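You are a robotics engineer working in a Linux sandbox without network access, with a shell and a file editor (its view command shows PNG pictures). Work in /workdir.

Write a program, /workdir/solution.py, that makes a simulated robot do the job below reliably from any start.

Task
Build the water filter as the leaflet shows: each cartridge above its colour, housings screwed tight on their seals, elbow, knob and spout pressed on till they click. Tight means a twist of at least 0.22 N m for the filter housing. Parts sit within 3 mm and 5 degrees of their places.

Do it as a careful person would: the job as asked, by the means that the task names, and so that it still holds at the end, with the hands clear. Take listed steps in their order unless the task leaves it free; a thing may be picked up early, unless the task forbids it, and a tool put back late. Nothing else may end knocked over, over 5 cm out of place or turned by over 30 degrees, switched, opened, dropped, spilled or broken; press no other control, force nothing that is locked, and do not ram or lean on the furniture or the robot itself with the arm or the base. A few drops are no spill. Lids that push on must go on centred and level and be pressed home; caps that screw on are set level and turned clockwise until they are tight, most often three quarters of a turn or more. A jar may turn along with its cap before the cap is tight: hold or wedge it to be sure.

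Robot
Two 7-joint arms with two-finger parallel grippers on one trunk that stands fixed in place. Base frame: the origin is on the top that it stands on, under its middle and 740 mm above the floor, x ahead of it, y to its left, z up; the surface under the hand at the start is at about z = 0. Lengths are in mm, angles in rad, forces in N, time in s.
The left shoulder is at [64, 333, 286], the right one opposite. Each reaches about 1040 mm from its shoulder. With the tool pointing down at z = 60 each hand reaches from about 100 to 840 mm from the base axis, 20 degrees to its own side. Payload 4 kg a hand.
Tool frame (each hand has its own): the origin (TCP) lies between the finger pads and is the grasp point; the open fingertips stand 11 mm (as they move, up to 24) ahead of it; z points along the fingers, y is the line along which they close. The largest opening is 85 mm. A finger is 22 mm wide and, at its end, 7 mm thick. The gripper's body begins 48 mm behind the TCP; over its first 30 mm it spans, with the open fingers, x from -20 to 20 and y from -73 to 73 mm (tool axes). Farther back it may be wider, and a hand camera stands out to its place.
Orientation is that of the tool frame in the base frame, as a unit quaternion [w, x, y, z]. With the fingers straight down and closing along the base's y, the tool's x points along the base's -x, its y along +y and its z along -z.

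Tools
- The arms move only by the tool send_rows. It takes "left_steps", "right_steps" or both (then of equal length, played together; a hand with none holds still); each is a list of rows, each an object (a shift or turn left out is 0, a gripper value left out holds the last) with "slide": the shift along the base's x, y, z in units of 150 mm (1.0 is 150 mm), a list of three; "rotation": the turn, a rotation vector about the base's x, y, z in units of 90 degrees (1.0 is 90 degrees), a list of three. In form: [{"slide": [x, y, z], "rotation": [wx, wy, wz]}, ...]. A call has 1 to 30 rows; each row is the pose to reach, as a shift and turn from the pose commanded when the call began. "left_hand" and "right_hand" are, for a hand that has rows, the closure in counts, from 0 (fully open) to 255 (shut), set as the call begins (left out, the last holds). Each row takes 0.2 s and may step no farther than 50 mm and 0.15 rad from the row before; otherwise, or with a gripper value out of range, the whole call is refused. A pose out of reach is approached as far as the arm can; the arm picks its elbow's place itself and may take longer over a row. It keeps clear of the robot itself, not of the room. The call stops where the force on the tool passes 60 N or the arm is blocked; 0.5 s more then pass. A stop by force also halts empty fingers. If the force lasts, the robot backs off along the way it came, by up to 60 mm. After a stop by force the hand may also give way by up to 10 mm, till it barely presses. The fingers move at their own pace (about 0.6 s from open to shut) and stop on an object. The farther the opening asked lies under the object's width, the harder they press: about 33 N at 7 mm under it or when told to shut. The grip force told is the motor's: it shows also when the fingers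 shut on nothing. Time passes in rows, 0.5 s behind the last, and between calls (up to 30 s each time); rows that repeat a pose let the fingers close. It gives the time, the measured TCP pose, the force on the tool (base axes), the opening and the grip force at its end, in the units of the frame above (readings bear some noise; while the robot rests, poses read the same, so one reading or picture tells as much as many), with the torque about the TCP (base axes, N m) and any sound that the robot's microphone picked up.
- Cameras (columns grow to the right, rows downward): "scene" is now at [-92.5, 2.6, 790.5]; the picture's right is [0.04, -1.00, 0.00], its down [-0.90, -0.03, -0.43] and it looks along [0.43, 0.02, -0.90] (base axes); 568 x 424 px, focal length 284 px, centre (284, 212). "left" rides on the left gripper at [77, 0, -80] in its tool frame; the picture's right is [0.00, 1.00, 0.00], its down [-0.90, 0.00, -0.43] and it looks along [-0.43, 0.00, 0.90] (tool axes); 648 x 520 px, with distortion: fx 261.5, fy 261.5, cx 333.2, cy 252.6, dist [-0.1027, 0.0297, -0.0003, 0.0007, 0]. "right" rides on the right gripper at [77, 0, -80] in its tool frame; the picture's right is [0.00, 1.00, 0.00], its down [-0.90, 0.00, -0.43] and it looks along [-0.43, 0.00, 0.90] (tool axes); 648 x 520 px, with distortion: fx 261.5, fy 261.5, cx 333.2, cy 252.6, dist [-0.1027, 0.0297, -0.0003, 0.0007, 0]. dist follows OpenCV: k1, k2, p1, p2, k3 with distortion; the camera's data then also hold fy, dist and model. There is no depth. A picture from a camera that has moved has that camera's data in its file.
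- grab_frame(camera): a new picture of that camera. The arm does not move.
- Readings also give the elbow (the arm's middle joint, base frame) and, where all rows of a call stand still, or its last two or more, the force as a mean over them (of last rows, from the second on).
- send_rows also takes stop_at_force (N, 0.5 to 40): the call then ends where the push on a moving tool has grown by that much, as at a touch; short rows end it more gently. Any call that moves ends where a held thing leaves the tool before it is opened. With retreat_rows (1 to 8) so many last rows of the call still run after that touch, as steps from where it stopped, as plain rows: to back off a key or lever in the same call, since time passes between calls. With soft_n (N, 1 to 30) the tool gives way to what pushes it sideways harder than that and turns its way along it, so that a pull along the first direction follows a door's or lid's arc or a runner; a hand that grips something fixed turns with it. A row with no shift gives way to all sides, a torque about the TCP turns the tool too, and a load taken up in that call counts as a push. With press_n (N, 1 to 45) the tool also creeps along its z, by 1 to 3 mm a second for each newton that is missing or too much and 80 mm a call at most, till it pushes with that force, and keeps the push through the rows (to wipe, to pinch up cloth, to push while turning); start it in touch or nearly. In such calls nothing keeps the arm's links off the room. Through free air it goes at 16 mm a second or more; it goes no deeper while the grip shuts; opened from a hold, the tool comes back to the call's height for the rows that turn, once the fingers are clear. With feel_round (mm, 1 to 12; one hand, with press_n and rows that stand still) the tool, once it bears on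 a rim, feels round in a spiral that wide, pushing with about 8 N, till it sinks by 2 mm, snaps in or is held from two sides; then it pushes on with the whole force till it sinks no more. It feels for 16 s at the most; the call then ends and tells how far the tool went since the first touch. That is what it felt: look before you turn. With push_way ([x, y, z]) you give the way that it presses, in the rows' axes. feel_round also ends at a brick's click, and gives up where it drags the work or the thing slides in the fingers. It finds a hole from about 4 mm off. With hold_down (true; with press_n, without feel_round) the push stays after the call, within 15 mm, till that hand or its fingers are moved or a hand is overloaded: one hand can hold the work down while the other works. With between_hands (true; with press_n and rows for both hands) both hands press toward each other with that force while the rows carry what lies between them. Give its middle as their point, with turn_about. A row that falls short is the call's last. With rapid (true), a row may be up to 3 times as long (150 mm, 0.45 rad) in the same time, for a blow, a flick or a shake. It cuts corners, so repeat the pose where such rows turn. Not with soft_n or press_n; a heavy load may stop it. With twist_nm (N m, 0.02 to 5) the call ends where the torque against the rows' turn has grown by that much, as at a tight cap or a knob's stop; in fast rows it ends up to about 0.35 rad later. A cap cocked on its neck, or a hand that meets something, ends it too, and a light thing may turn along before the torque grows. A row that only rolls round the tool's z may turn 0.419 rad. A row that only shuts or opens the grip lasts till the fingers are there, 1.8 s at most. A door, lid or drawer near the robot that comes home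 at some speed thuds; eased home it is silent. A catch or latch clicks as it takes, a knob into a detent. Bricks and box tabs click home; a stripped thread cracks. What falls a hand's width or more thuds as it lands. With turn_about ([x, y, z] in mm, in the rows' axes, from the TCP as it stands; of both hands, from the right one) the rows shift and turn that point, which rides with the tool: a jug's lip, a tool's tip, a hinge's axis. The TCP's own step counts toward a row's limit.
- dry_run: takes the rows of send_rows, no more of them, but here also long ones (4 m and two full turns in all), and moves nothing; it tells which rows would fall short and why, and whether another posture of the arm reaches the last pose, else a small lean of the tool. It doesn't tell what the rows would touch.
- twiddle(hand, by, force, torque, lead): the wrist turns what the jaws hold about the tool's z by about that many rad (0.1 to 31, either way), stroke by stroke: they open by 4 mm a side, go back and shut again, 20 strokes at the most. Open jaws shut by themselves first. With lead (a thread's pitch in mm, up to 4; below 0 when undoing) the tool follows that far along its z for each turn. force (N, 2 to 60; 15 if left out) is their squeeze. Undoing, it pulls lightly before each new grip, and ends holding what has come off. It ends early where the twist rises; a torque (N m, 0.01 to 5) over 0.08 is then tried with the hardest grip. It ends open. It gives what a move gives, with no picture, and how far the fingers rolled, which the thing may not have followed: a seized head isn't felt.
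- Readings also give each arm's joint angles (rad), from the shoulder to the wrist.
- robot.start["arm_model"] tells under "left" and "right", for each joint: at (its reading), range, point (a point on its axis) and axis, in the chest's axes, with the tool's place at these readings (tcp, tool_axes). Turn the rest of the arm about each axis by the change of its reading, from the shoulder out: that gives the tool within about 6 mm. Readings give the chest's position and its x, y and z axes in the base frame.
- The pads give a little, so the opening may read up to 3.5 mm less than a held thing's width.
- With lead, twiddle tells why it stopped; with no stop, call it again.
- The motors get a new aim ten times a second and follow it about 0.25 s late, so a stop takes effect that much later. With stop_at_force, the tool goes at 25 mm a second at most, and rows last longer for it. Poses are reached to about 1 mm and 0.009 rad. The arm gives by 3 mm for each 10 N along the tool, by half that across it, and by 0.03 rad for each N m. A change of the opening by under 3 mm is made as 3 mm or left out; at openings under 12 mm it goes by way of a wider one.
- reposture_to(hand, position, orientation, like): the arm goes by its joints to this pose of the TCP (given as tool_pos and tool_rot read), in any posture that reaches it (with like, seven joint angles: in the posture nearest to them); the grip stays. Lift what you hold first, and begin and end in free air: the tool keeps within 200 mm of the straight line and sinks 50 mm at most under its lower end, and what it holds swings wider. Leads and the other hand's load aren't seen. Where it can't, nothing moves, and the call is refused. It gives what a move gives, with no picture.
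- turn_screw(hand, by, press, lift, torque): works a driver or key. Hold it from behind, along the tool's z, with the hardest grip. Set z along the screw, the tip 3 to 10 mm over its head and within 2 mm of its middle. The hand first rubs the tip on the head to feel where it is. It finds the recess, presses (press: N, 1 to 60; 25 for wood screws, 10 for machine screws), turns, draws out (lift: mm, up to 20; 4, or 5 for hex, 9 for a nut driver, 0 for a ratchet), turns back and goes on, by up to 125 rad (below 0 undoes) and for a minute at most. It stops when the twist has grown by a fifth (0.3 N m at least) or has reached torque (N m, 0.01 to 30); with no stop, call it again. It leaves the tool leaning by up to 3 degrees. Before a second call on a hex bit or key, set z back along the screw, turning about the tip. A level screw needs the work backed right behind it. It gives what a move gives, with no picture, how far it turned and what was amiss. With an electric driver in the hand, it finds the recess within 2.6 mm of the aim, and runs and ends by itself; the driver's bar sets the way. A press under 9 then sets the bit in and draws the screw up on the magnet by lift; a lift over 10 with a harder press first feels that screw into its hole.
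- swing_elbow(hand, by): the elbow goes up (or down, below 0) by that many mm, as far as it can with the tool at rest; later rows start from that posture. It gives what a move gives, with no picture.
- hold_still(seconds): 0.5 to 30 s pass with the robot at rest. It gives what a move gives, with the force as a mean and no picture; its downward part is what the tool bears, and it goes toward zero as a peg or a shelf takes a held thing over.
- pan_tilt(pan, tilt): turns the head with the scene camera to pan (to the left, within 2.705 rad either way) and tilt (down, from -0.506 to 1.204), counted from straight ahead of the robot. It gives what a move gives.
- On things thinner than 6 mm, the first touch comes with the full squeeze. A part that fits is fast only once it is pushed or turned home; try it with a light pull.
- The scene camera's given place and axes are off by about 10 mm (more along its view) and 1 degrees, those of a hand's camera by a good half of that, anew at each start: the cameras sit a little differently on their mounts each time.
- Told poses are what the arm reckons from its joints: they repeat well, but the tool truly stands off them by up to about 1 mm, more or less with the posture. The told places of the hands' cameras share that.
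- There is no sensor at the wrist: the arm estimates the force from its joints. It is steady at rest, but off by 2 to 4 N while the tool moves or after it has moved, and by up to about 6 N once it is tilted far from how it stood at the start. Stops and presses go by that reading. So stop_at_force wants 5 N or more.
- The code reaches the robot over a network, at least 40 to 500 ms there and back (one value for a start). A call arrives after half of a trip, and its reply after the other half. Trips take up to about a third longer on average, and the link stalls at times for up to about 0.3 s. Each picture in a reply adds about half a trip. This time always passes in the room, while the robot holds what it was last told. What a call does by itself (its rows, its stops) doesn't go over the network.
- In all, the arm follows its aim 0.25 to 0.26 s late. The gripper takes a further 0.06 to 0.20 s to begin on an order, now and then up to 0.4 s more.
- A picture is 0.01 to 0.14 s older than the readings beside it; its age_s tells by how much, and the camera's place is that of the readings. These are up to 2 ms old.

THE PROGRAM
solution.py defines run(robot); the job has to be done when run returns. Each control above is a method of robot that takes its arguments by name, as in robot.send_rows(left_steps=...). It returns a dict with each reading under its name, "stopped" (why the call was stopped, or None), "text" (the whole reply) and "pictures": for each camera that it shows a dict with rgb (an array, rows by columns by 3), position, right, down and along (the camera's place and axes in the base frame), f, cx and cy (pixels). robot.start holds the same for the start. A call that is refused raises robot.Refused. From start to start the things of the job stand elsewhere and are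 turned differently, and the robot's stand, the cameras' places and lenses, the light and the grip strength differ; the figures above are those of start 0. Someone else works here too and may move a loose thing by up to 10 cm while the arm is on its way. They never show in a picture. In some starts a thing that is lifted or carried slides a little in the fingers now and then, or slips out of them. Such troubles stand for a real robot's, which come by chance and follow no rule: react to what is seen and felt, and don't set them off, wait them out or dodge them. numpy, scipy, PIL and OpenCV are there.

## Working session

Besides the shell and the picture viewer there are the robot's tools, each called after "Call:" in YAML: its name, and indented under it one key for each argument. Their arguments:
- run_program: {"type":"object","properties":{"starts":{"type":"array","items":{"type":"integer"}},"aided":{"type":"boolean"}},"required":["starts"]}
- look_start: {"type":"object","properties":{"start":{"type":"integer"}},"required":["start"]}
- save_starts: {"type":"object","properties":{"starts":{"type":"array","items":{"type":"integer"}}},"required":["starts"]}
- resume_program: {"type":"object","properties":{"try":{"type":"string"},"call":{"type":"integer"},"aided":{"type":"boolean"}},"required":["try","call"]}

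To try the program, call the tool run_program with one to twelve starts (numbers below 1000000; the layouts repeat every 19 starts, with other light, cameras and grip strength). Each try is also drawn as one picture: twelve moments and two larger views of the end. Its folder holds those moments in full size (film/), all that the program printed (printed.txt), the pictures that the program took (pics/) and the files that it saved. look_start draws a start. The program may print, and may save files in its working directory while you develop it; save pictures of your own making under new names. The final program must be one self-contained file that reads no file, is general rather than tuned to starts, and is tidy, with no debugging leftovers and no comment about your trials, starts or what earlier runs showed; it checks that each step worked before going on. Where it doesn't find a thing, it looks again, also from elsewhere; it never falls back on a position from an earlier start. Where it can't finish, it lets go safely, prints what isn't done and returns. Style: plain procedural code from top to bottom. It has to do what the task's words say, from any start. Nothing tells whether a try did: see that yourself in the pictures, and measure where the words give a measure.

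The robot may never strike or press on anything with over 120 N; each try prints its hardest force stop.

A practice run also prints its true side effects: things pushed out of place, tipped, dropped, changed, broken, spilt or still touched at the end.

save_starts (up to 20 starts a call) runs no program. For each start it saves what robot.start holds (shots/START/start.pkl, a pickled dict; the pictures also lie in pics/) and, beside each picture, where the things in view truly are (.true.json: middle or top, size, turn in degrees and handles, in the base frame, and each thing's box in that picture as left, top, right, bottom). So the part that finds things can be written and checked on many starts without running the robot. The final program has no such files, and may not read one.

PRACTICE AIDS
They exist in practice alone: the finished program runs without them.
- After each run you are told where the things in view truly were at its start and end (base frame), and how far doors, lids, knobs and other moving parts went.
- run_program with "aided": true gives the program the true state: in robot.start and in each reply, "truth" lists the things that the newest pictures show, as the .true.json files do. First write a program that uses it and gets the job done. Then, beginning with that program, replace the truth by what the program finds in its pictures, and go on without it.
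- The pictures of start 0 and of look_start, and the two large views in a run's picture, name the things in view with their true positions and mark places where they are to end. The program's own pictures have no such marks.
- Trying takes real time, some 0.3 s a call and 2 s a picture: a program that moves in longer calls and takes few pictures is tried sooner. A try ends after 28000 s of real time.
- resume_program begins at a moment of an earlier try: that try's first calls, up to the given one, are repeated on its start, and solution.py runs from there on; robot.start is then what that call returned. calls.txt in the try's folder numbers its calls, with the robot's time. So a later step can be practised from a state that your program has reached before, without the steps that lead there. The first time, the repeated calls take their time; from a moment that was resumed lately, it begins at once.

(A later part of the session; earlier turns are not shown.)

```bash
cd /workdir/dev; cat src/30_pictures.py src/32_fit.py
```

```text
# ---------------------------------------------------------------- pictures

MOUNT = shift(77, 0, -80) @ turn("y", -25.45) @ turn("z", 90)  # a hand camera's nominal place in the tool's frame
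COARSE = 3  # pixels to a cell of the picture of the robot itself


def ramp(values, low, high):
    return np.clip((values - low) / (high - low), 0, 1)


def robot_balls():
    """Spheres that fill the whole robot as it stands now."""
    balls = []
    for hand in HANDS:
        tool, points, axes = forward(hand, joints_of(hand))
        centres, radii = arm_balls(points, axes)
        own = np.vstack([hand_balls(width_of(hand)), [(0, y, -55, 13) for y in (-18, -9, 0, 9, 18)]])
        own = own[np.linalg.norm(own[:, :3] - MOUNT[:3, 3], axis=1) > own[:, 3] + 30]
        balls += [np.c_[centres[0], radii + 8], [[*points[0, 1], 75]],
                  np.c_[place(tool_pose(hand), own[:, :3]), np.maximum(own[:, 3], 2) + 1]]
    balls.append([(60, y, z, 52) for y in (330, -330) for z in range(35, 330, 35)])
    balls.append([(0, 0, 35, 52), (0, 0, 70, 50), (52, 0, 98, 30)] + [(15 - z / 4, 0, z, 34) for z in range(100, 700, 35)])
    return np.vstack(balls)


def make_view(camera, picture):
    """A picture with its camera, and its colours as they differ from the mat's."""
    told = shift(*picture["position"])
    told[:3, :3] = Rotation.from_matrix(np.array([picture["right"], picture["down"], picture["along"]]).T).as_matrix()
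    tool = tool_pose(camera) if camera in HANDS else None
    if camera in HANDS:
        told[:3, 3] = tool[:3, 3] + told[:3, :3] @ MOUNT[:3, :3].T @ MOUNT[:3, 3]
    logs = np.log(cv2.GaussianBlur(picture["rgb"].astype(np.float32), (0, 0), 0.8) + 6)
    light, red, blue = logs[..., 1], logs[..., 0] - logs[..., 1], logs[..., 2] - logs[..., 1]
    green = np.where(light > 4, -np.maximum(red, blue), -1)
    mat = green > np.percentile(green, 93) - 0.06
    S.tints[camera].append([np.median(red[mat]), np.median(blue[mat])])
    tint = np.median(S.tints[camera], 0)
    colour = np.dstack([light - np.median(light[mat]), red - tint[0], blue - tint[1]]).astype(np.float32)
    held = [(thing, tool_pose(hand) @ thing.in_hand) for hand, thing in S.held.items() if thing]
    return SimpleNamespace(camera=camera, told=told, colour=colour, rgb=picture["rgb"], robot=robot_balls(), shade=None, held=held,
                           tool=tool,  #dev
                           focus=np.array([picture["f"], picture.get("fy", picture["f"])]),
                           centre=np.array([picture["cx"], picture["cy"]]), dist=np.array(picture.get("dist", np.zeros(5))))


def look(camera):
    return make_view(camera, S.robot.grab_frame(camera=camera)["pictures"][camera])


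def eye(view):
    """The camera's pose, corrected for how it sits on its mount."""
    return view.told @ twist(S.mounts[view.camera])


def pixels(view, local):
    """Where points given in the camera's frame lie in the picture."""
    depth = np.maximum(local[..., 2], 1e-3)
    x, y = np.clip(local[..., 0] / depth, -3, 3), np.clip(local[..., 1] / depth, -3, 3)
    k1, k2, p1, p2, k3 = (float(k) for k in view.dist)
    r = x * x + y * y
    scale = 1 + r * (k1 + r * (k2 + r * k3))
    bent = [x * scale + 2 * p1 * x * y + p2 * (r + 2 * x * x), y * scale + p1 * (r + 2 * y * y) + 2 * p2 * x * y]
    return np.stack([v * float(f) + float(c) for v, f, c in zip(bent, view.focus, view.centre)], -1)


def sample(image, spots, outside=cv2.BORDER_REPLICATE):
    flat = spots.reshape(len(spots), -1, 2).astype(np.float32)
    return cv2.remap(image, flat, None, cv2.INTER_LINEAR, borderMode=outside).reshape(spots.shape[:-1] + image.shape[2:])


def shade(view):
    """For each cell of the picture, how far the camera sees before the robot is in the way."""
    if view.shade is None:
        rows, columns = np.mgrid[:view.rgb.shape[0]:COARSE, :view.rgb.shape[1]:COARSE]
        lens = np.array([[view.focus[0], 0, view.centre[0]], [0, view.focus[1], view.centre[1]], [0, 0, 1]])
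        flat = cv2.undistortPoints(np.dstack([columns, rows]).reshape(-1, 1, 2).astype(float), lens, view.dist)[:, 0]
        rays = unit(np.c_[flat, np.ones(len(flat))]).astype(np.float32)
        reach = np.full(len(rays), 5000, np.float32)
        for centre, radius in zip(place(inverse(eye(view)), view.robot[:, :3]), view.robot[:, 3]):
            limit = centre @ centre - radius ** 2
            if limit > 0 and centre[2] > -radius:
                along = rays @ centre.astype(np.float32)
                hit = np.flatnonzero(along > np.sqrt(limit))
                reach[hit] = np.minimum(reach[hit], along[hit] - np.sqrt(np.maximum(along[hit] ** 2 - limit, 0)))
        view.shade = cv2.erode(reach.reshape(rows.shape), np.ones((3, 3)))
    return view.shade


def sight(view, points):
    """Where points lie in the picture, and whether the camera sees them past the robot."""
    local = place(inverse(eye(view)).astype(points.dtype), points)
    spots = pixels(view, local)
    reach = cv2.remap(shade(view), (spots / COARSE).reshape(len(spots), -1, 2).astype(np.float32), None, cv2.INTER_NEAREST)
    inside = ((spots > 3) & (spots < np.array(view.rgb.shape[1::-1]) - 4)).all(-1) & (local[..., 2] > 10)
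    return spots, inside & (reach.reshape(inside.shape) ** 2 > (local * local).sum(-1))


# ---------------------------------------------------------------- fitting shapes to edges

CONTRAST = np.array([[1 / 3, 1 / 3, 1 / 3], [1.3, -1.3, 0], [0, -1.3, 1.3]], np.float32)
# Edges of one open finger in the tool's frame; the other finger's are their mirror images.
FINGER_EDGES = np.array([[(9.3, 42.8, 8.8), (9.3, 49.1, 8.9)], [(-7.5, 42.8, 10.7), (9.6, 42.9, 10.5)],
                         [(-11.9, 43, -25.1), (-11.7, 43.05, 9.7)], [(10.2, 49.2, 8.9), (10.3, 49.7, 2.7)],
                         [(6.2, 56.55, -9.9), (6, 56.75, -23)], [(8.15, 60.6, -33.05), (8.45, 65.4, -35.1)],
                         [(15.7, 19.1, -61.75), (16.15, 29.2, -50.1)], [(10.35, 9, -49.4), (9.85, 18.5, -49.15)],
                         [(12.1, 72.5, -45), (13.15, 74.4, -61.1)]])


def outline(view, piece, pose):
    """Points along the outline of a convex piece, and the outline's direction at each."""
    points = place(pose, piece.points)
    local = place(inverse(eye(view)), points[:, :3])
    points, local = points[local[:, 2] > 10], local[local[:, 2] > 10]
    if len(points) < 3:
        return points[:0], points[:0]
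    flat = local[:, :2] / local[:, 2:] * view.focus
    first = cv2.convexHull(flat.astype(np.float32), returnPoints=False)[:, 0]
    second = np.roll(first, -1)
    lengths = np.linalg.norm(flat[second] - flat[first], axis=1) + 1e-9
    ends = np.cumsum(lengths)
    count = int(np.clip(ends[-1] / 3, 4, 400))
    along = (np.arange(count) + 0.5) * ends[-1] / count
    k = np.searchsorted(ends, along)
    a, b, share = first[k], second[k], 1 - (ends[k] - along) / lengths[k]
    share = share * local[a, 2] / (share * local[a, 2] + (1 - share) * local[b, 2])
    tangents = unit(points[b] - points[a])
    keep = np.abs(tangents @ (pose @ piece.pose)[:3, 2]) >= (0.9 if piece.link else 0)
    return (points[a] + (points[b] - points[a]) * share[:, None])[keep], tangents[keep]


def covered(view, points, owners, kind, pose, skip):
    """Which points on a thing are hidden from the camera by its other pieces or by other things."""
    hidden = np.zeros(len(points), bool)
    rays = unit(eye(view)[:3, 3] - points)
    others = [(other.kind, at) for other, at in [(other, other.pose) for other in S.things] + view.held
              if other is not skip and at is not None]
    for number, (other, at) in enumerate([(kind, pose)] + others):
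        for index, piece in enumerate(SHAPES[other]):
            middle, size = (at @ piece.pose)[:3, 3], np.linalg.norm(piece.half)
            nearest = ((middle - points) * rays).sum(1)
            test = (np.linalg.norm(points + rays * np.maximum(nearest, 0)[:, None] - middle, axis=1) < size + 1) & ~hidden
            test &= (owners != index) | (number > 0)
            if test.any():
                steps = np.maximum(nearest[test, None] + np.linspace(-size, size, 16 if size < 60 else 90), 2)
                depth = depth_field(piece, at, points[test, None] + rays[test, None] * steps[..., None])
                hidden[test] = depth.min(1) < (0.3 if number else -0.2)
    return hidden


def search_edges(view, points, tangents, reach):
    """For points on expected edges: how far off the picture's edges lie, how strong they are, and the change
    of that distance as the points move."""
    to_camera = inverse(eye(view))
    spots, *moved = (pixels(view, place(to_camera, points + 0.01 * step)) for step in (0, tangents, *np.eye(3)))
    along = unit(moved[0] - spots)
    normals = np.c_[along[:, 1], -along[:, 0]]
    slopes = np.stack([((other - spots) * normals).sum(1) / 0.01 for other in moved[1:]], 1)
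    steps = np.arange(-reach - 1.5, reach + 1.6, 0.5)
    image = view.rgb.astype(np.float32)
    profile = sum(sample(image, (spots + k * along)[:, None] + steps[:, None] * normals[:, None]) for k in (-1, 0, 1)) / 3
    rise, steps = np.linalg.norm((profile[:, 4:] - profile[:, :-4]) @ CONTRAST.T, axis=2), steps[2:-2]
    peaks = (rise[:, 1:-1] >= rise[:, :-2]) & (rise[:, 1:-1] > rise[:, 2:])
    k = np.argmax(peaks * np.sqrt(rise[:, 1:-1]) * np.exp(-0.5 * (steps[1:-1] / reach) ** 2), 1) + 1
    a, b, c = (rise[np.arange(len(k)), k + d] for d in (-1, 0, 1))
    offsets = steps[k] + 0.25 * np.clip((a - c) / np.minimum(a - 2 * b + c, -1e-6), -2, 2)
    return SimpleNamespace(points=points, spots=spots, normals=normals, slopes=slopes, offsets=offsets,
                           weights=ramp(b, 7, 20) * peaks.any(1))


def edges_of(view, thing, pose, reach):
    """The picture's edges near those parts of a thing's outline that the camera should see, or None."""
    lines = [outline(view, piece, pose) for piece in SHAPES[thing.kind] + RIMS.get(thing.kind, [])]
    points, tangents = (np.vstack(v) for v in zip(*lines))
    owners = np.repeat(np.arange(len(lines)), [len(line[0]) for line in lines])
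    seen = sight(view, points)[1] if len(points) else np.zeros(0, bool)
    if seen.any():
        seen[seen] = ~covered(view, points[seen], owners[seen], thing.kind, pose, thing)
    return search_edges(view, points[seen], tangents[seen], reach) if seen.sum() > 3 else None


def motion_slopes(edges, frame):
    """The change of the edges' distances with a twist of the thing in this frame."""
    slopes, points = edges.slopes @ frame[:3, :3], place(inverse(frame), edges.points)
    return np.c_[slopes, np.cross(points, slopes) / 100]


def robust_step(slopes, offsets, weights, now, spread, tolerance):
    """The step that best explains the offsets, with outliers played down and with the unknowns held near zero."""
    step, stiffness = np.zeros(len(now)), 1 / np.square(spread)
    for _ in range(4):
        trust = weights / (1 + ((offsets - slopes @ step) / tolerance) ** 2) ** 2
        step = np.linalg.solve(slopes.T @ (slopes * trust[:, None]) + np.diag(stiffness),
                               slopes.T @ (offsets * trust) - stiffness * now)
    return step


def middle_of(kind, pose):
    points = place(pose, np.vstack([piece.points for piece in SHAPES[kind]]))
    return (points.min(0) + points.max(0)) / 2


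def distance_between(thing, other):
    if thing.pose is None or other.pose is None:
        return np.inf
    return np.linalg.norm(middle_of(thing.kind, thing.pose) - middle_of(other.kind, other.pose))


def fit(views, thing, pose, spread, reaches=(5, 4, 3, 2, 2), frame=None):
    """Moves a thing from this pose, as freely as the spread allows, onto its edges in the views.

    Gives the new pose and the share of its outline that lies on edges.
    """
    frame = shift(*middle_of(thing.kind, pose)) if frame is None else frame
    change, share = np.zeros(6), 0.0
    for reach in reaches:
        now = frame @ twist(change) @ inverse(frame) @ pose
        found = [edges for edges in (edges_of(view, thing, now, reach) for view in views) if edges]
        if not found:
            break
        slopes = np.vstack([motion_slopes(edges, frame @ shift(*change[:3])) for edges in found])
        offsets, weights = (np.concatenate(v) for v in zip(*[(edges.offsets, edges.weights) for edges in found]))
        step = robust_step(slopes, offsets, weights, change, spread, 0.4 + reach / 2)
        change = change + step
        share = (weights * (np.abs(offsets - slopes @ step) < 1.2)).sum() / max(len(weights), 15)
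    return frame @ twist(change) @ inverse(frame) @ pose, share


def best_slide(views, thing, pose, across, along):
    """The pose slid over the table, by up to so much across and along its y, to where its outline meets the most edges."""
    grid = np.stack(np.meshgrid(np.arange(-across, across + 0.1, 0.75), np.arange(-along, along + 0.1, 0.75), 0), -1)
    slides = place(turn("z", heading(pose[:3, 1]) - 90), grid.reshape(-1, 3)).astype(np.float32)
    score = -0.01 * np.linalg.norm(slides, axis=1)
    for view in views:
        edges, image = edges_of(view, thing, pose, 1), view.rgb.astype(np.float32)
        if edges:
            spots = pixels(view, place(inverse(eye(view)), edges.points[::2] + slides[:, None]))
            rise = sample(image, spots + edges.normals[::2]) - sample(image, spots - edges.normals[::2])
            score += np.sqrt(np.minimum(np.linalg.norm(rise @ CONTRAST.T, axis=2), 60)).sum(1)
    return shift(*slides[np.argmax(score)]) @ pose


def finger_edges(view):
    """Points along the open fingers' edges as the camera's mount is told to be, and the edges' directions."""
    lines = np.vstack([FINGER_EDGES, FINGER_EDGES[:, ::-1] * [1, -1, 1]])
    shares = [(line, k) for line in lines for k in np.arange(0.7, np.linalg.norm(line[1] - line[0]), 1.4)]
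    tangents = np.array([unit(line[1] - line[0]) for line, _ in shares])
    points = np.array([line[0] for line, _ in shares]) + tangents * np.array([[k] for _, k in shares])
    tool = view.told @ inverse(MOUNT)
    return place(tool, points), tangents @ tool[:3, :3].T


def find_fingers(views):
    """A first guess of how a hand's camera sits on its mount, from where its pictures show the open fingers."""
    view = views[0]
    light = np.mean([np.clip(other.colour[..., 0], -1.5, -0.3) for other in views], 0)
    light = cv2.GaussianBlur(light.astype(np.float32), (0, 0), 2)
    points, tangents = (v[::2] for v in finger_edges(view))
    normals = search_edges(view, points, tangents, 1).normals
    steps = np.arange(-21, 21.1, 1.5)
    shifts = np.stack(np.meshgrid(steps[4:-4], steps[4:-4], steps), -1).reshape(-1, 3)
    spots = pixels(view, place(inverse(view.told), points) - shifts[:, None])
    score = ((sample(light, spots + 3 * normals) - sample(light, spots - 3 * normals)) * (spots[..., 1] < len(light) - 3)).sum(1)
    S.mounts[view.camera] = np.r_[shifts[np.argmax(score)], 0, 0, 0]


def calibrate(views, things, reaches):
    """Fits the cameras' mounts, and the places of things that stand flat on the table, to all views at once."""
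    cameras = list(S.mounts)
    spread = np.r_[np.tile([8, 8, 8, 1.5, 1.5, 1.5], len(cameras)), np.tile([50, 50, 0.001, 0.001, 0.001, 30], len(things))]
    for reach in reaches:
        slopes, offsets, weights = [], [], []
        for view in views:
            found = [(len(cameras) + k, edges_of(view, thing, thing.pose, reach)) for k, thing in enumerate(things)]
            if view.camera in HANDS:
                points, tangents = finger_edges(view)
                found.append((None, search_edges(view, points, tangents, reach)))
                found[-1][1].weights *= 0.3 * (found[-1][1].spots[:, 1] < len(view.rgb) - 5)
            for k, edges in found:
                if edges:
                    rows = np.zeros((len(edges.offsets), len(cameras) + len(things), 6))
                    rows[:, cameras.index(view.camera)] = -motion_slopes(edges, eye(view))
                    if k:
                        rows[:, k] = motion_slopes(edges, things[k - len(cameras)].pose)
                    slopes.append(rows.reshape(len(rows), -1))
                    offsets.append(edges.offsets)
                    weights.append(edges.weights)
        now = np.r_[np.ravel([S.mounts[camera] for camera in cameras]), np.zeros(6 * len(things))]
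        steps = robust_step(np.vstack(slopes), np.concatenate(offsets), np.concatenate(weights), now, spread, 0.4 + reach / 2)
        steps = steps.reshape(-1, 6)
        for camera, step in zip(cameras, steps):
            S.mounts[camera] = S.mounts[camera] + step
        for thing, step in zip(things, steps[len(cameras):]):
            thing.pose = thing.pose @ twist(step)
    for view in views:
        view.shade = None
```

```bash
cd /workdir/dev; cat src/50_job.py
```

```text
# ---------------------------------------------------------------- handling parts

DOWN = [0, 0, -1]
ENTRY = {"seal": 8, "cartridge": 16, "housing": 6, "knob": 12, "elbow": 14, "spout": 14}  # a part meets its place this high


def refind(hand, thing):
    """Measures a part from where the hand is; gives up the approach if it or a neighbour has been moved."""
    view = look(hand)
    moved = [other for other in S.things if other.kind in TAKES and other.pose is not None and other.seat is None
             and other is not thing and seems_gone(other, view)]
    if not confirm(thing, [view]):
        moved.append(thing)
    for other in moved:
        lose(other)
    if moved:
        raise Setback(f"the {moved[0].name} is not where it was")


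def pick_up(thing, pick):
    hand, grip = pick.hand, pick.grip
    S.hand = hand
    set_width(hand, pick.opening)
    travel(hand, pick.joints, back(thing.pose @ pick.hold, 50))
    for distance in (25, 0):
        refind(hand, thing)
        tool = back(thing.pose @ pick.hold, distance)
        if glide(hand, tool, 6, stop_at_force=25)["stopped"] and np.linalg.norm(tool_pose(hand)[:3, 3] - tool[:3, 3]) > 3:
            lose(thing)
            raise Setback(f"the hand met something on its way to the {thing.name}")
    if thing.kind == "seal" and abs(pick.hold[2, 1]) < 0.1:  # the fingertips go down till they just touch what the seal lies on
        glide(hand, back(tool, -2), 1)
        send(hand, [(max(tool_pose(hand)[2, 3] - back(tool, -2)[2, 3], 0) * UP, np.zeros(3))])
    set_width(hand, 0)
    if abs(width_of(hand) - grip.width - 1) > 4:
        set_width(hand, pick.opening)
        lose(thing)
        raise Setback(f"the {thing.name} was not gripped as meant")
    view, tool = look(hand), tool_pose(hand)
    thing.pose, thing.width = tool @ inverse(pick.hold), width_of(hand)
    if thing.kind != "seal":  # a seal centres itself between the pads
        confirm(thing, [view], 1)
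    thing.in_hand, thing.pose, thing.fallen, S.held[hand] = inverse(tool) @ thing.pose, None, False, thing
    thing.looks = thing.in_hand if thing.kind == "seal" else fit_held(hand, view, thing.in_hand)[0]
    note("looks", thing, tool @ thing.looks, 0)  #dev
    glide(hand, shift(z=50) @ tool, 8)


def fit_held(hand, view, start, slide=(0, 0, 0)):
    """Fits the held part's pose in the tool's frame, from a start that is slid and swung between the pads."""
    thing, tool = S.held[hand], tool_pose(hand)
    pinch = shift(z=tip_reach(thing.width) - 8)
    start = pinch @ twist([slide[0], 0, slide[1], 0, slide[2], 0]) @ inverse(pinch) @ start
    spread = [1, 0.4, 1, 3, 5, 3] if thing.kind == "spout" else [1, 0.3, 1, 0.7, 5, 0.7]
    pose, share = fit([view], thing, tool @ start, spread, (8, 6, 4, 3, 2, 2), tool @ pinch)
    return inverse(tool) @ pose, share


def measure_seal(hand, view):
    """Looks how a held seal has swung about the place where it is pinched."""
    seal, tool = S.held[hand], tool_pose(hand)
    pinch = tool @ shift(z=tip_reach(7) - 2.5)
    fits = [fit([view], seal, pinch @ turn("x", swing) @ inverse(pinch) @ tool @ seal.looks, [0.3, 0.3, 0.4, 6, 3, 2],
                (6, 4, 3, 2, 2), pinch) for swing in (0, -8, 8)]
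    pose, share = max(fits, key=lambda pair: pair[1])
    note("held prior", seal, tool @ seal.looks, 0)  #dev
    note("held fit", seal, pose, share)  #dev
    if share > 0.6:
        seal.in_hand, view.held = inverse(tool) @ pose, [(seal, pose)]


def measure_held(hand, view):
    """Looks whether the part has slid or swung between the fingers since it was gripped, and allows for that."""
    thing, tool = S.held[hand], tool_pose(hand)
    if thing.kind == "seal":
        return measure_seal(hand, view)
    unmoved = fit([view], thing, tool @ thing.looks, np.full(6, 0.01), (2,))[1]
    fits = []
    for slide in product((0, -6, 6), (0, -6, 6), (0, -14, 14)):
        if max([unmoved] + [share for _, share in fits]) < 0.7:
            fits.append(fit_held(hand, view, thing.looks, slide))
    looks, share = max(fits, key=lambda pair: pair[1], default=(None, 0))
    note(f"held {len(fits)} prior", thing, tool @ thing.in_hand, unmoved)  #dev
    if share > max(unmoved + 0.15, 0.35):
        thing.in_hand, thing.looks = looks @ inverse(thing.looks) @ thing.in_hand, looks
        view.held = [(thing, tool @ looks)]
        note("SLID", thing, tool @ thing.in_hand, share)  #dev


def carry(hand, targets, costs, support, tries=2):
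    """Takes the held part over the best of the targets, lines it up just above it, and gives that target."""
    thing = S.held[hand]
    measure_held(hand, look(hand))
    put = choose_put(hand, thing, thing.in_hand, thing.width, targets, costs)
    if not put:
        raise Setback(f"the {thing.name} cannot be put down as it is held")
    target = put.target
    travel(hand, put.joints, shift(z=RISE[thing.kind]) @ target @ inverse(thing.in_hand))
    if support is None and thing.kind not in ROUND and target[2, 2] > 0.9:
        support = S.board
    low = ENTRY[thing.kind] * (support is not None) + 4
    for height in (low + 4, low):
        view = look(hand)
        measure_held(hand, view)
        if support:
            before = support.pose
            seen = confirm(support, [view], 0.7, 0.3)
            if not seen and not (tries and relocate(support)):
                raise Setback(f"the {support.name} is not where it was")
            target = support.pose @ inverse(before) @ target
            if not seen:
                return carry(hand, [target], np.zeros(1), support, tries - 1)
        tool = target @ inverse(thing.in_hand)
        glide(hand, shift(z=max(tool_pose(hand)[2, 3] - tool[2, 3], height)) @ tool)
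        glide(hand, shift(z=height) @ tool, 8)
    return target, support


def height_over(hand, target):
    return (tool_pose(hand) @ S.held[hand].in_hand)[2, 3] - target[2, 3]


def press(hand, force, **options):
    """Presses straight down, and tells whether something clicked."""
    return "snap" in str(send(hand, stand_still(8), press_n=force, push_way=DOWN, **options).get("heard"))


def lower(hand, target, into_hole):
    """Sets the held part down, feeling for the hole if it meets a rim. Tells whether it clicked."""
    thing = S.held[hand]
    clicked = "snap" in str(glide(hand, shift(z=-1) @ target @ inverse(thing.in_hand), 1.5, stop_at_force=8).get("heard"))
    if height_over(hand, target) > 3:
        clicked |= press(hand, 10, feel_round=5) if into_hole else press(hand, 6)
    if height_over(hand, target) > 4:
        measure_held(hand, look(hand))
    if height_over(hand, target) > 4:
        raise Setback(f"the {thing.name} does not go down into its place")
    return clicked


def let_go(hand, pose, spare=10):
    thing, S.held[hand] = S.held[hand], None
    thing.pose = pose
    set_width(hand, thing.width + spare)


def draw_back(hand):
    glide(hand, back(tool_pose(hand), 50), 10)


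def set_aside(hand, targets, costs):
    """Leaves the held part at one of these resting places."""
    thing = S.held[hand]
    target, support = carry(hand, targets, costs, None)
    lower(hand, target, support is not None)
    let_go(hand, shift(z=-target[2, 3]) @ target if thing.kind == "seal" else target)
    draw_back(hand)
    refind(hand, thing)


def get_clear():
    """After a setback: takes the working hand out of what it was in, and sets down what it holds."""
    hand = S.hand
    thing, tool = S.held[hand], tool_pose(hand)
    if thing:
        if tool[2, 3] < 250:
            glide(hand, shift(z=RISE[thing.kind]) @ tool, 8)
        set_aside(hand, *resting_places(thing, tool @ thing.in_hand))
    elif tool[2, 3] < 200:
        draw_back(hand)


def give_up():
    """Leaves the hands empty; a part that finds no resting place is set down on what is under it."""
    try:
        get_clear()
    except Setback:
        hand = S.hand
        if S.held[hand]:
            glide(hand, shift(z=-tool_pose(hand)[2, 3]) @ tool_pose(hand), 5, stop_at_force=8)
            let_go(hand, None)
        draw_back(hand)


# ---------------------------------------------------------------- seating parts

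def lies_flat(hand, seal):
    """Whether the seal shows dark on the deck in front of its neck, and nothing of it shows behind the neck's rim."""
    view = look(hand)
    confirm(S.base, [view], 1)
    centre = seal.pose[:3, 3]
    angles = np.radians(heading(eye(view)[:3, 3] - centre) + np.linspace(-40, 40, 17))
    arc = np.c_[np.cos(angles), np.sin(angles), 0 * angles]
    spots, seen = sight(view, centre + np.array([25.3 * arc + 3 * UP, -24.5 * arc + 17.5 * UP]))
    front, behind = (light[shown] for light, shown in zip(sample(view.colour[..., 0], spots), seen))
    note(f"flat {seen.sum(1)} {np.sort(front)[[0, len(front) // 2, -1]] if len(front) else 0} {np.sort(behind)[[0, len(behind) // 2, -1]] if len(behind) else 0}", seal, seal.pose, 0)  #dev
    return seen.sum(1).min() > 5 and np.percentile(behind, 20) > np.percentile(front, 80) + 0.65


def pat(hand, seal, angle):
    """Presses a seal down with a fingertip on either side of the neck, in that direction."""
    ways = list(product((0, 180), (0, -15, 15)))
    tools = [shift(*seal.pose[:3, 3] + 45 * UP) @ turn("z", angle + 90 + flip) @ turn("y", 180 - tilt) @ shift(z=-tip_reach(46))
             for flip, tilt in ways]
    set_width(hand, 46)
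    if go_to_one_of(hand, tools, [abs(tilt) / 3 for _, tilt in ways], 5):
        above = tool_pose(hand)
        glide(hand, shift(z=-38) @ above, 2.5, stop_at_force=10)
        glide(hand, shift(z=25) @ above, 10)


def seat_seal(hand, seal, target):
    """Hooks the seal's far side over the neck, draws it snug, levels it and lets it drop. If it hangs askew, pats it down."""
    level = hooked(target, seal.in_hand, 0, 0)
    near_side = (level @ seal.in_hand)[2, 3] + 2.5
    last_tilt = np.clip(1.35 * (near_side - NECK_TOP + 2.5), 0, 10)  # keeps the far side under the rim
    note(f"VAR lean {np.degrees(np.arcsin(abs(seal.looks[1, 2]))):.0f} near {near_side:.1f} tilt {last_tilt:.1f}")  #dev
    for tilt, beyond, height, step in ((14, 4.5, 8, 8), (14, 4.5, 0, 2), (14, -1.5, 0, 1), (last_tilt, -3, 0, 0.5)):
        glide(hand, shift(z=height) @ hooked(target, seal.in_hand, tilt, beyond), step)
    let_go(hand, shift(z=DECK - target[2, 3]) @ target, 7)
    seal.seat = inverse(S.base.pose) @ seal.pose
    glide(hand, shift(z=65) @ level, 8)
    for angle in (0, 90, 0, None):
        if lies_flat(hand, seal):
            return
        if angle is not None:
            pat(hand, seal, heading((target - level)[:3, 3]) + angle)
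    lose(seal)
    raise Setback("the seal does not lie flat round its neck")


def seat_cartridge(hand, cartridge, target):
    lower(hand, target, True)
    press(hand, 8)
    let_go(hand, target)
    draw_back(hand)


def roll(hand, angle):
    tool = tool_pose(hand)
    send(hand, [(np.zeros(3), tool[:3, 2] * angle * k / 8) for k in range(1, 9)])


def seat_housing(hand, housing, target):
    """Sets the housing level on the thread and turns it clockwise till it is tight, which takes two turns."""
    lower(hand, target, True)
    let_go(hand, target)
    grips = [target @ grip.tool for grip in grips_of("housing")[0]]
    glide(hand, min(grips, key=lambda tool: angle_between(tool[:3, 0], tool_pose(hand)[:3, 0])))
    rolled = 0
    for _ in range(4):
        reply = call("twiddle", hand=hand, by=16, force=30, torque=0.35, lead=3)
        rolled += reply["fingers rolled"]
        if "torque asked for" in str(reply["stopped"]) and rolled > 11.5:
            break
        if rolled > 25:
            break
    if not 11.5 < rolled <= 25:
        call("twiddle", hand=hand, by=-min(rolled + 2, 16), force=30, lead=-3)
        set_width(hand, 70)
        raise Setback("the housing does not come tight")
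    housing.pose = shift(z=-6) @ target
    if joints_of(hand)[6] * S.arms[hand].axes[6] @ S.arms[hand].tool[:3, 2] > 2.5:  # the wrist is near its stop
        roll(hand, -0.4)
    set_width(hand, 0)
    roll(hand, 0.2)
    set_width(hand, 70)
    draw_back(hand)


def seat_click(hand, part, target):
    """Presses a part home with the grip; if the fingers slide first, with the fingertips on its shoulder."""
    clicked = lower(hand, target, True) or any(press(hand, force) for force in (16, 22, 28))
    tool = tool_pose(hand)
    let_go(hand, shift(z=-1) @ target)
    draw_back(hand)
    if not clicked:
        if part.kind == "spout":
            tool = shift(z=38) @ target @ inverse(part.in_hand)
            glide(hand, back(tool, 50))
            glide(hand, tool, 8)
            set_width(hand, 13)
        else:
            top = target @ shift(z=SHAPES[part.kind][part.kind == "elbow"].points[:, 2].max())
            set_width(hand, 0)
            glide(hand, shift(*(top[:3, 3] - tool[:3, 3] - (tip_reach(0) + 4) * tool[:3, 2])) @ tool, 8)
        clicked = any(press(hand, force) for force in (20, 30, 40))
        glide(hand, shift(z=6) @ tool_pose(hand), 3)
        set_width(hand, 35)
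        draw_back(hand)
    if not clicked:
        raise Setback(f"the {part.name} did not click")


SEATING = {"seal": seat_seal, "cartridge": seat_cartridge, "housing": seat_housing,
           "knob": seat_click, "elbow": seat_click, "spout": seat_click}


def check_seated(hand, part):
    """Looks, if need be from several sides, whether the part sits in its place on the base, which may have shifted."""
    part.seat, views = inverse(S.base.pose) @ part.pose, [look(hand)]
    if not confirm(S.base, views, 1.5):
        relocate(S.base)
    for again in (False, True):
        views = look_round(*part.pose[:2, 3]) if again else views
        pose, share = fit(views, part, part.pose, [1, 1, 1, 1.5, 1.5, 5], (6, 4, 3, 2, 2))
        note("seated", part, pose, share)  #dev
        if share > 0.35 and np.linalg.norm(middle_of(part.kind, pose) - middle_of(part.kind, part.pose)) < 4:
            return
    lose(part)
    raise Setback(f"the {part.name} is not seen in its place")


def in_the_way(part, goal):
    """Whether a loose part lies where something is to be put."""
    balls = balls_of(part.kind)
    centres = place(part.pose, balls[:, :3]) - goal[:3, 3]
    return ((np.hypot(centres[:, 0], centres[:, 1]) - balls[:, 3] < 27) & (centres[:, 2] > -25)).any()


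def fell_into_place(parts, place_on_base):
    """Whether one of these seals lies flat round the neck already."""
    seat = shift(*place_on_base[:2, 3], DECK)
    for part in parts:
        if part.kind == "seal" and np.linalg.norm(middle_of("seal", part.pose) - middle_of("seal", S.base.pose @ seat)) < 4:
            part.seat, part.pose = seat, S.base.pose @ seat
            return True
    return False


def next_move(parts, goals):
    """The part, of some that are alike, that is easiest to take on to the goals, and its next move.

    Other loose parts are moved first if they are in the way, would get walled in, or leave no room for a grip.
    """
    others = [other for other in S.things if other.kind in TAKES and other.pose is not None and other.seat is None
              and other not in parts]
    for other in others:
        walled_in = parts[0].kind == "cartridge" != other.kind and gets_walled_in(other)
        move = (walled_in or in_the_way(other, goals()[0])) and plan_clearing(other)
        if move:
            return other, move
    options, parts = [], [part for part in parts if in_the_way(part, goals()[0])] or parts
    for part in sorted(parts, key=lambda part: (part.pose[2, 2] < 0.9, distance_between(part, S.base))):
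        if not any(move and move.last for _, move in options):
            options.append((part, plan_next_move(part, goals())))
    for other in sorted(others, key=lambda other: distance_between(other, parts[0])):
        if not any(move for _, move in options) and distance_between(other, parts[0]) < 130:
            options.append((other, plan_clearing(other)))
    options = [(part, move) for part, move in options if move]
    if not options:
        raise Setback(f"no grip found for the {parts[0].name}")
    return min(options, key=lambda option: option[1].cost)


def install(name, place_on_base):
    """Takes one of the loose parts of that name to a place on the base and seats it. Tells whether that worked."""
    parts = [part for part in S.things if part.name == name and part.seat is None]

    def goals():
        goal = S.base.pose @ place_on_base
        return turned_round(goal) if parts[0].kind in ROUND else [goal]

    setbacks, stuck = 0, False
    for _ in range(24):
        S.doubt = 1.5 * max(setbacks - 1, 0)
        try:
            if stuck:
                get_clear()
            stuck = False
            for part in S.things:
                if part.pose is None and (part in parts or part.last_seen is not None):
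                    search(part)
            if fell_into_place(parts, place_on_base):
                return True
            part, move = next_move(parts, goals)
            hand = move.pick.hand
            note(f"move {part.name} {hand} {move.pick.grip.family} open {move.pick.opening} last {move.last} cost {move.cost:.1f}")  #dev
            pick_up(part, move.pick)
            if move.last:
                SEATING[part.kind](hand, part, carry(hand, goals(), np.zeros(len(goals())), S.base)[0])
                check_seated(hand, part)
                return True
            set_aside(hand, move.targets, move.costs)
            parts = [part] if part in parts else parts
        except Setback as why:
            print(f"{name}: {why}")
            note(f"SETBACK {why}")  #dev
            setbacks, stuck = setbacks + 1, True
            if setbacks > 8:
                break
    return False


# ---------------------------------------------------------------- the job

THINGS = [("base", "filter base", ("white",)), ("board", "seal board", ("orange",)),
          *[("housing", "housing", ("blue", "pale blue"))] * 3,
          *[("cartridge", f"{paint} cartridge", (paint,)) for paint in ("orange", "black", "white")],
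          ("knob", "knob", ("red",)), ("elbow", "elbow", ("blue",)), *[("seal", "seal", ("black",))] * 3,
          ("spout", "spout", ("grey",))]


class Thing(SimpleNamespace):
    """A thing on the table. Its pose is None while it is held or lost; its seat is its pose on the base."""
    __eq__ = object.__eq__
    pose = in_hand = looks = width = seat = last_seen = None
    fallen = False


def begin(robot):
    S.robot, S.read, S.dice = robot, dict(robot.start), np.random.default_rng(0)
    S.arms = {hand: learn_arm(robot.start["arm_model"][hand], np.array(robot.start["chest position"])) for hand in HANDS}
    S.tints = {camera: [] for camera in ("scene", *HANDS)}
    S.mounts = {camera: np.zeros(6) for camera in S.tints}
    S.things = [Thing(kind=kind, name=name, paints=paints) for kind, name, paints in THINGS]
    S.base, S.board = S.things[:2]
    S.held, S.hand, S.clutter, S.doubt = dict.fromkeys(HANDS), "left", None, 0


def steps_of_job(colours):
    """The leaflet's steps: each part's name and where it is let down on the base."""
    return ([("seal", shift(0, y, NECK_TOP + 0.3)) for y in NECKS]
            + [(f"{colour} cartridge", shift(0, y, DECK)) for colour, y in zip(colours, NECKS)]
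            + [("housing", shift(0, y, 45)) for y in NECKS]
            + [("knob", shift(*STEM, 39)), ("elbow", shift(*INLET, 37) @ turn("z", 180)),
               ("spout", shift(*OUTLET, 37) @ turn("z", 180))])


def run(robot):
    begin(robot)
    for _ in range(3):
        try:
            find_base_from_head()
            survey()
            steps = steps_of_job(read_bars())
            break
        except Setback as why:
            print("Looking round:", why)
            note(f"SETBACK {why}")  #dev
    else:
        print("Not done: nothing is built")
        return
    while steps and install(*steps[0]):
        steps.pop(0)
    try:
        if steps:
            print("Not done:", ", ".join(name for name, _ in steps))
            give_up()
        for hand in HANDS:
            park(hand)
    except Setback as why:
        print("Could not draw back:", why)
```

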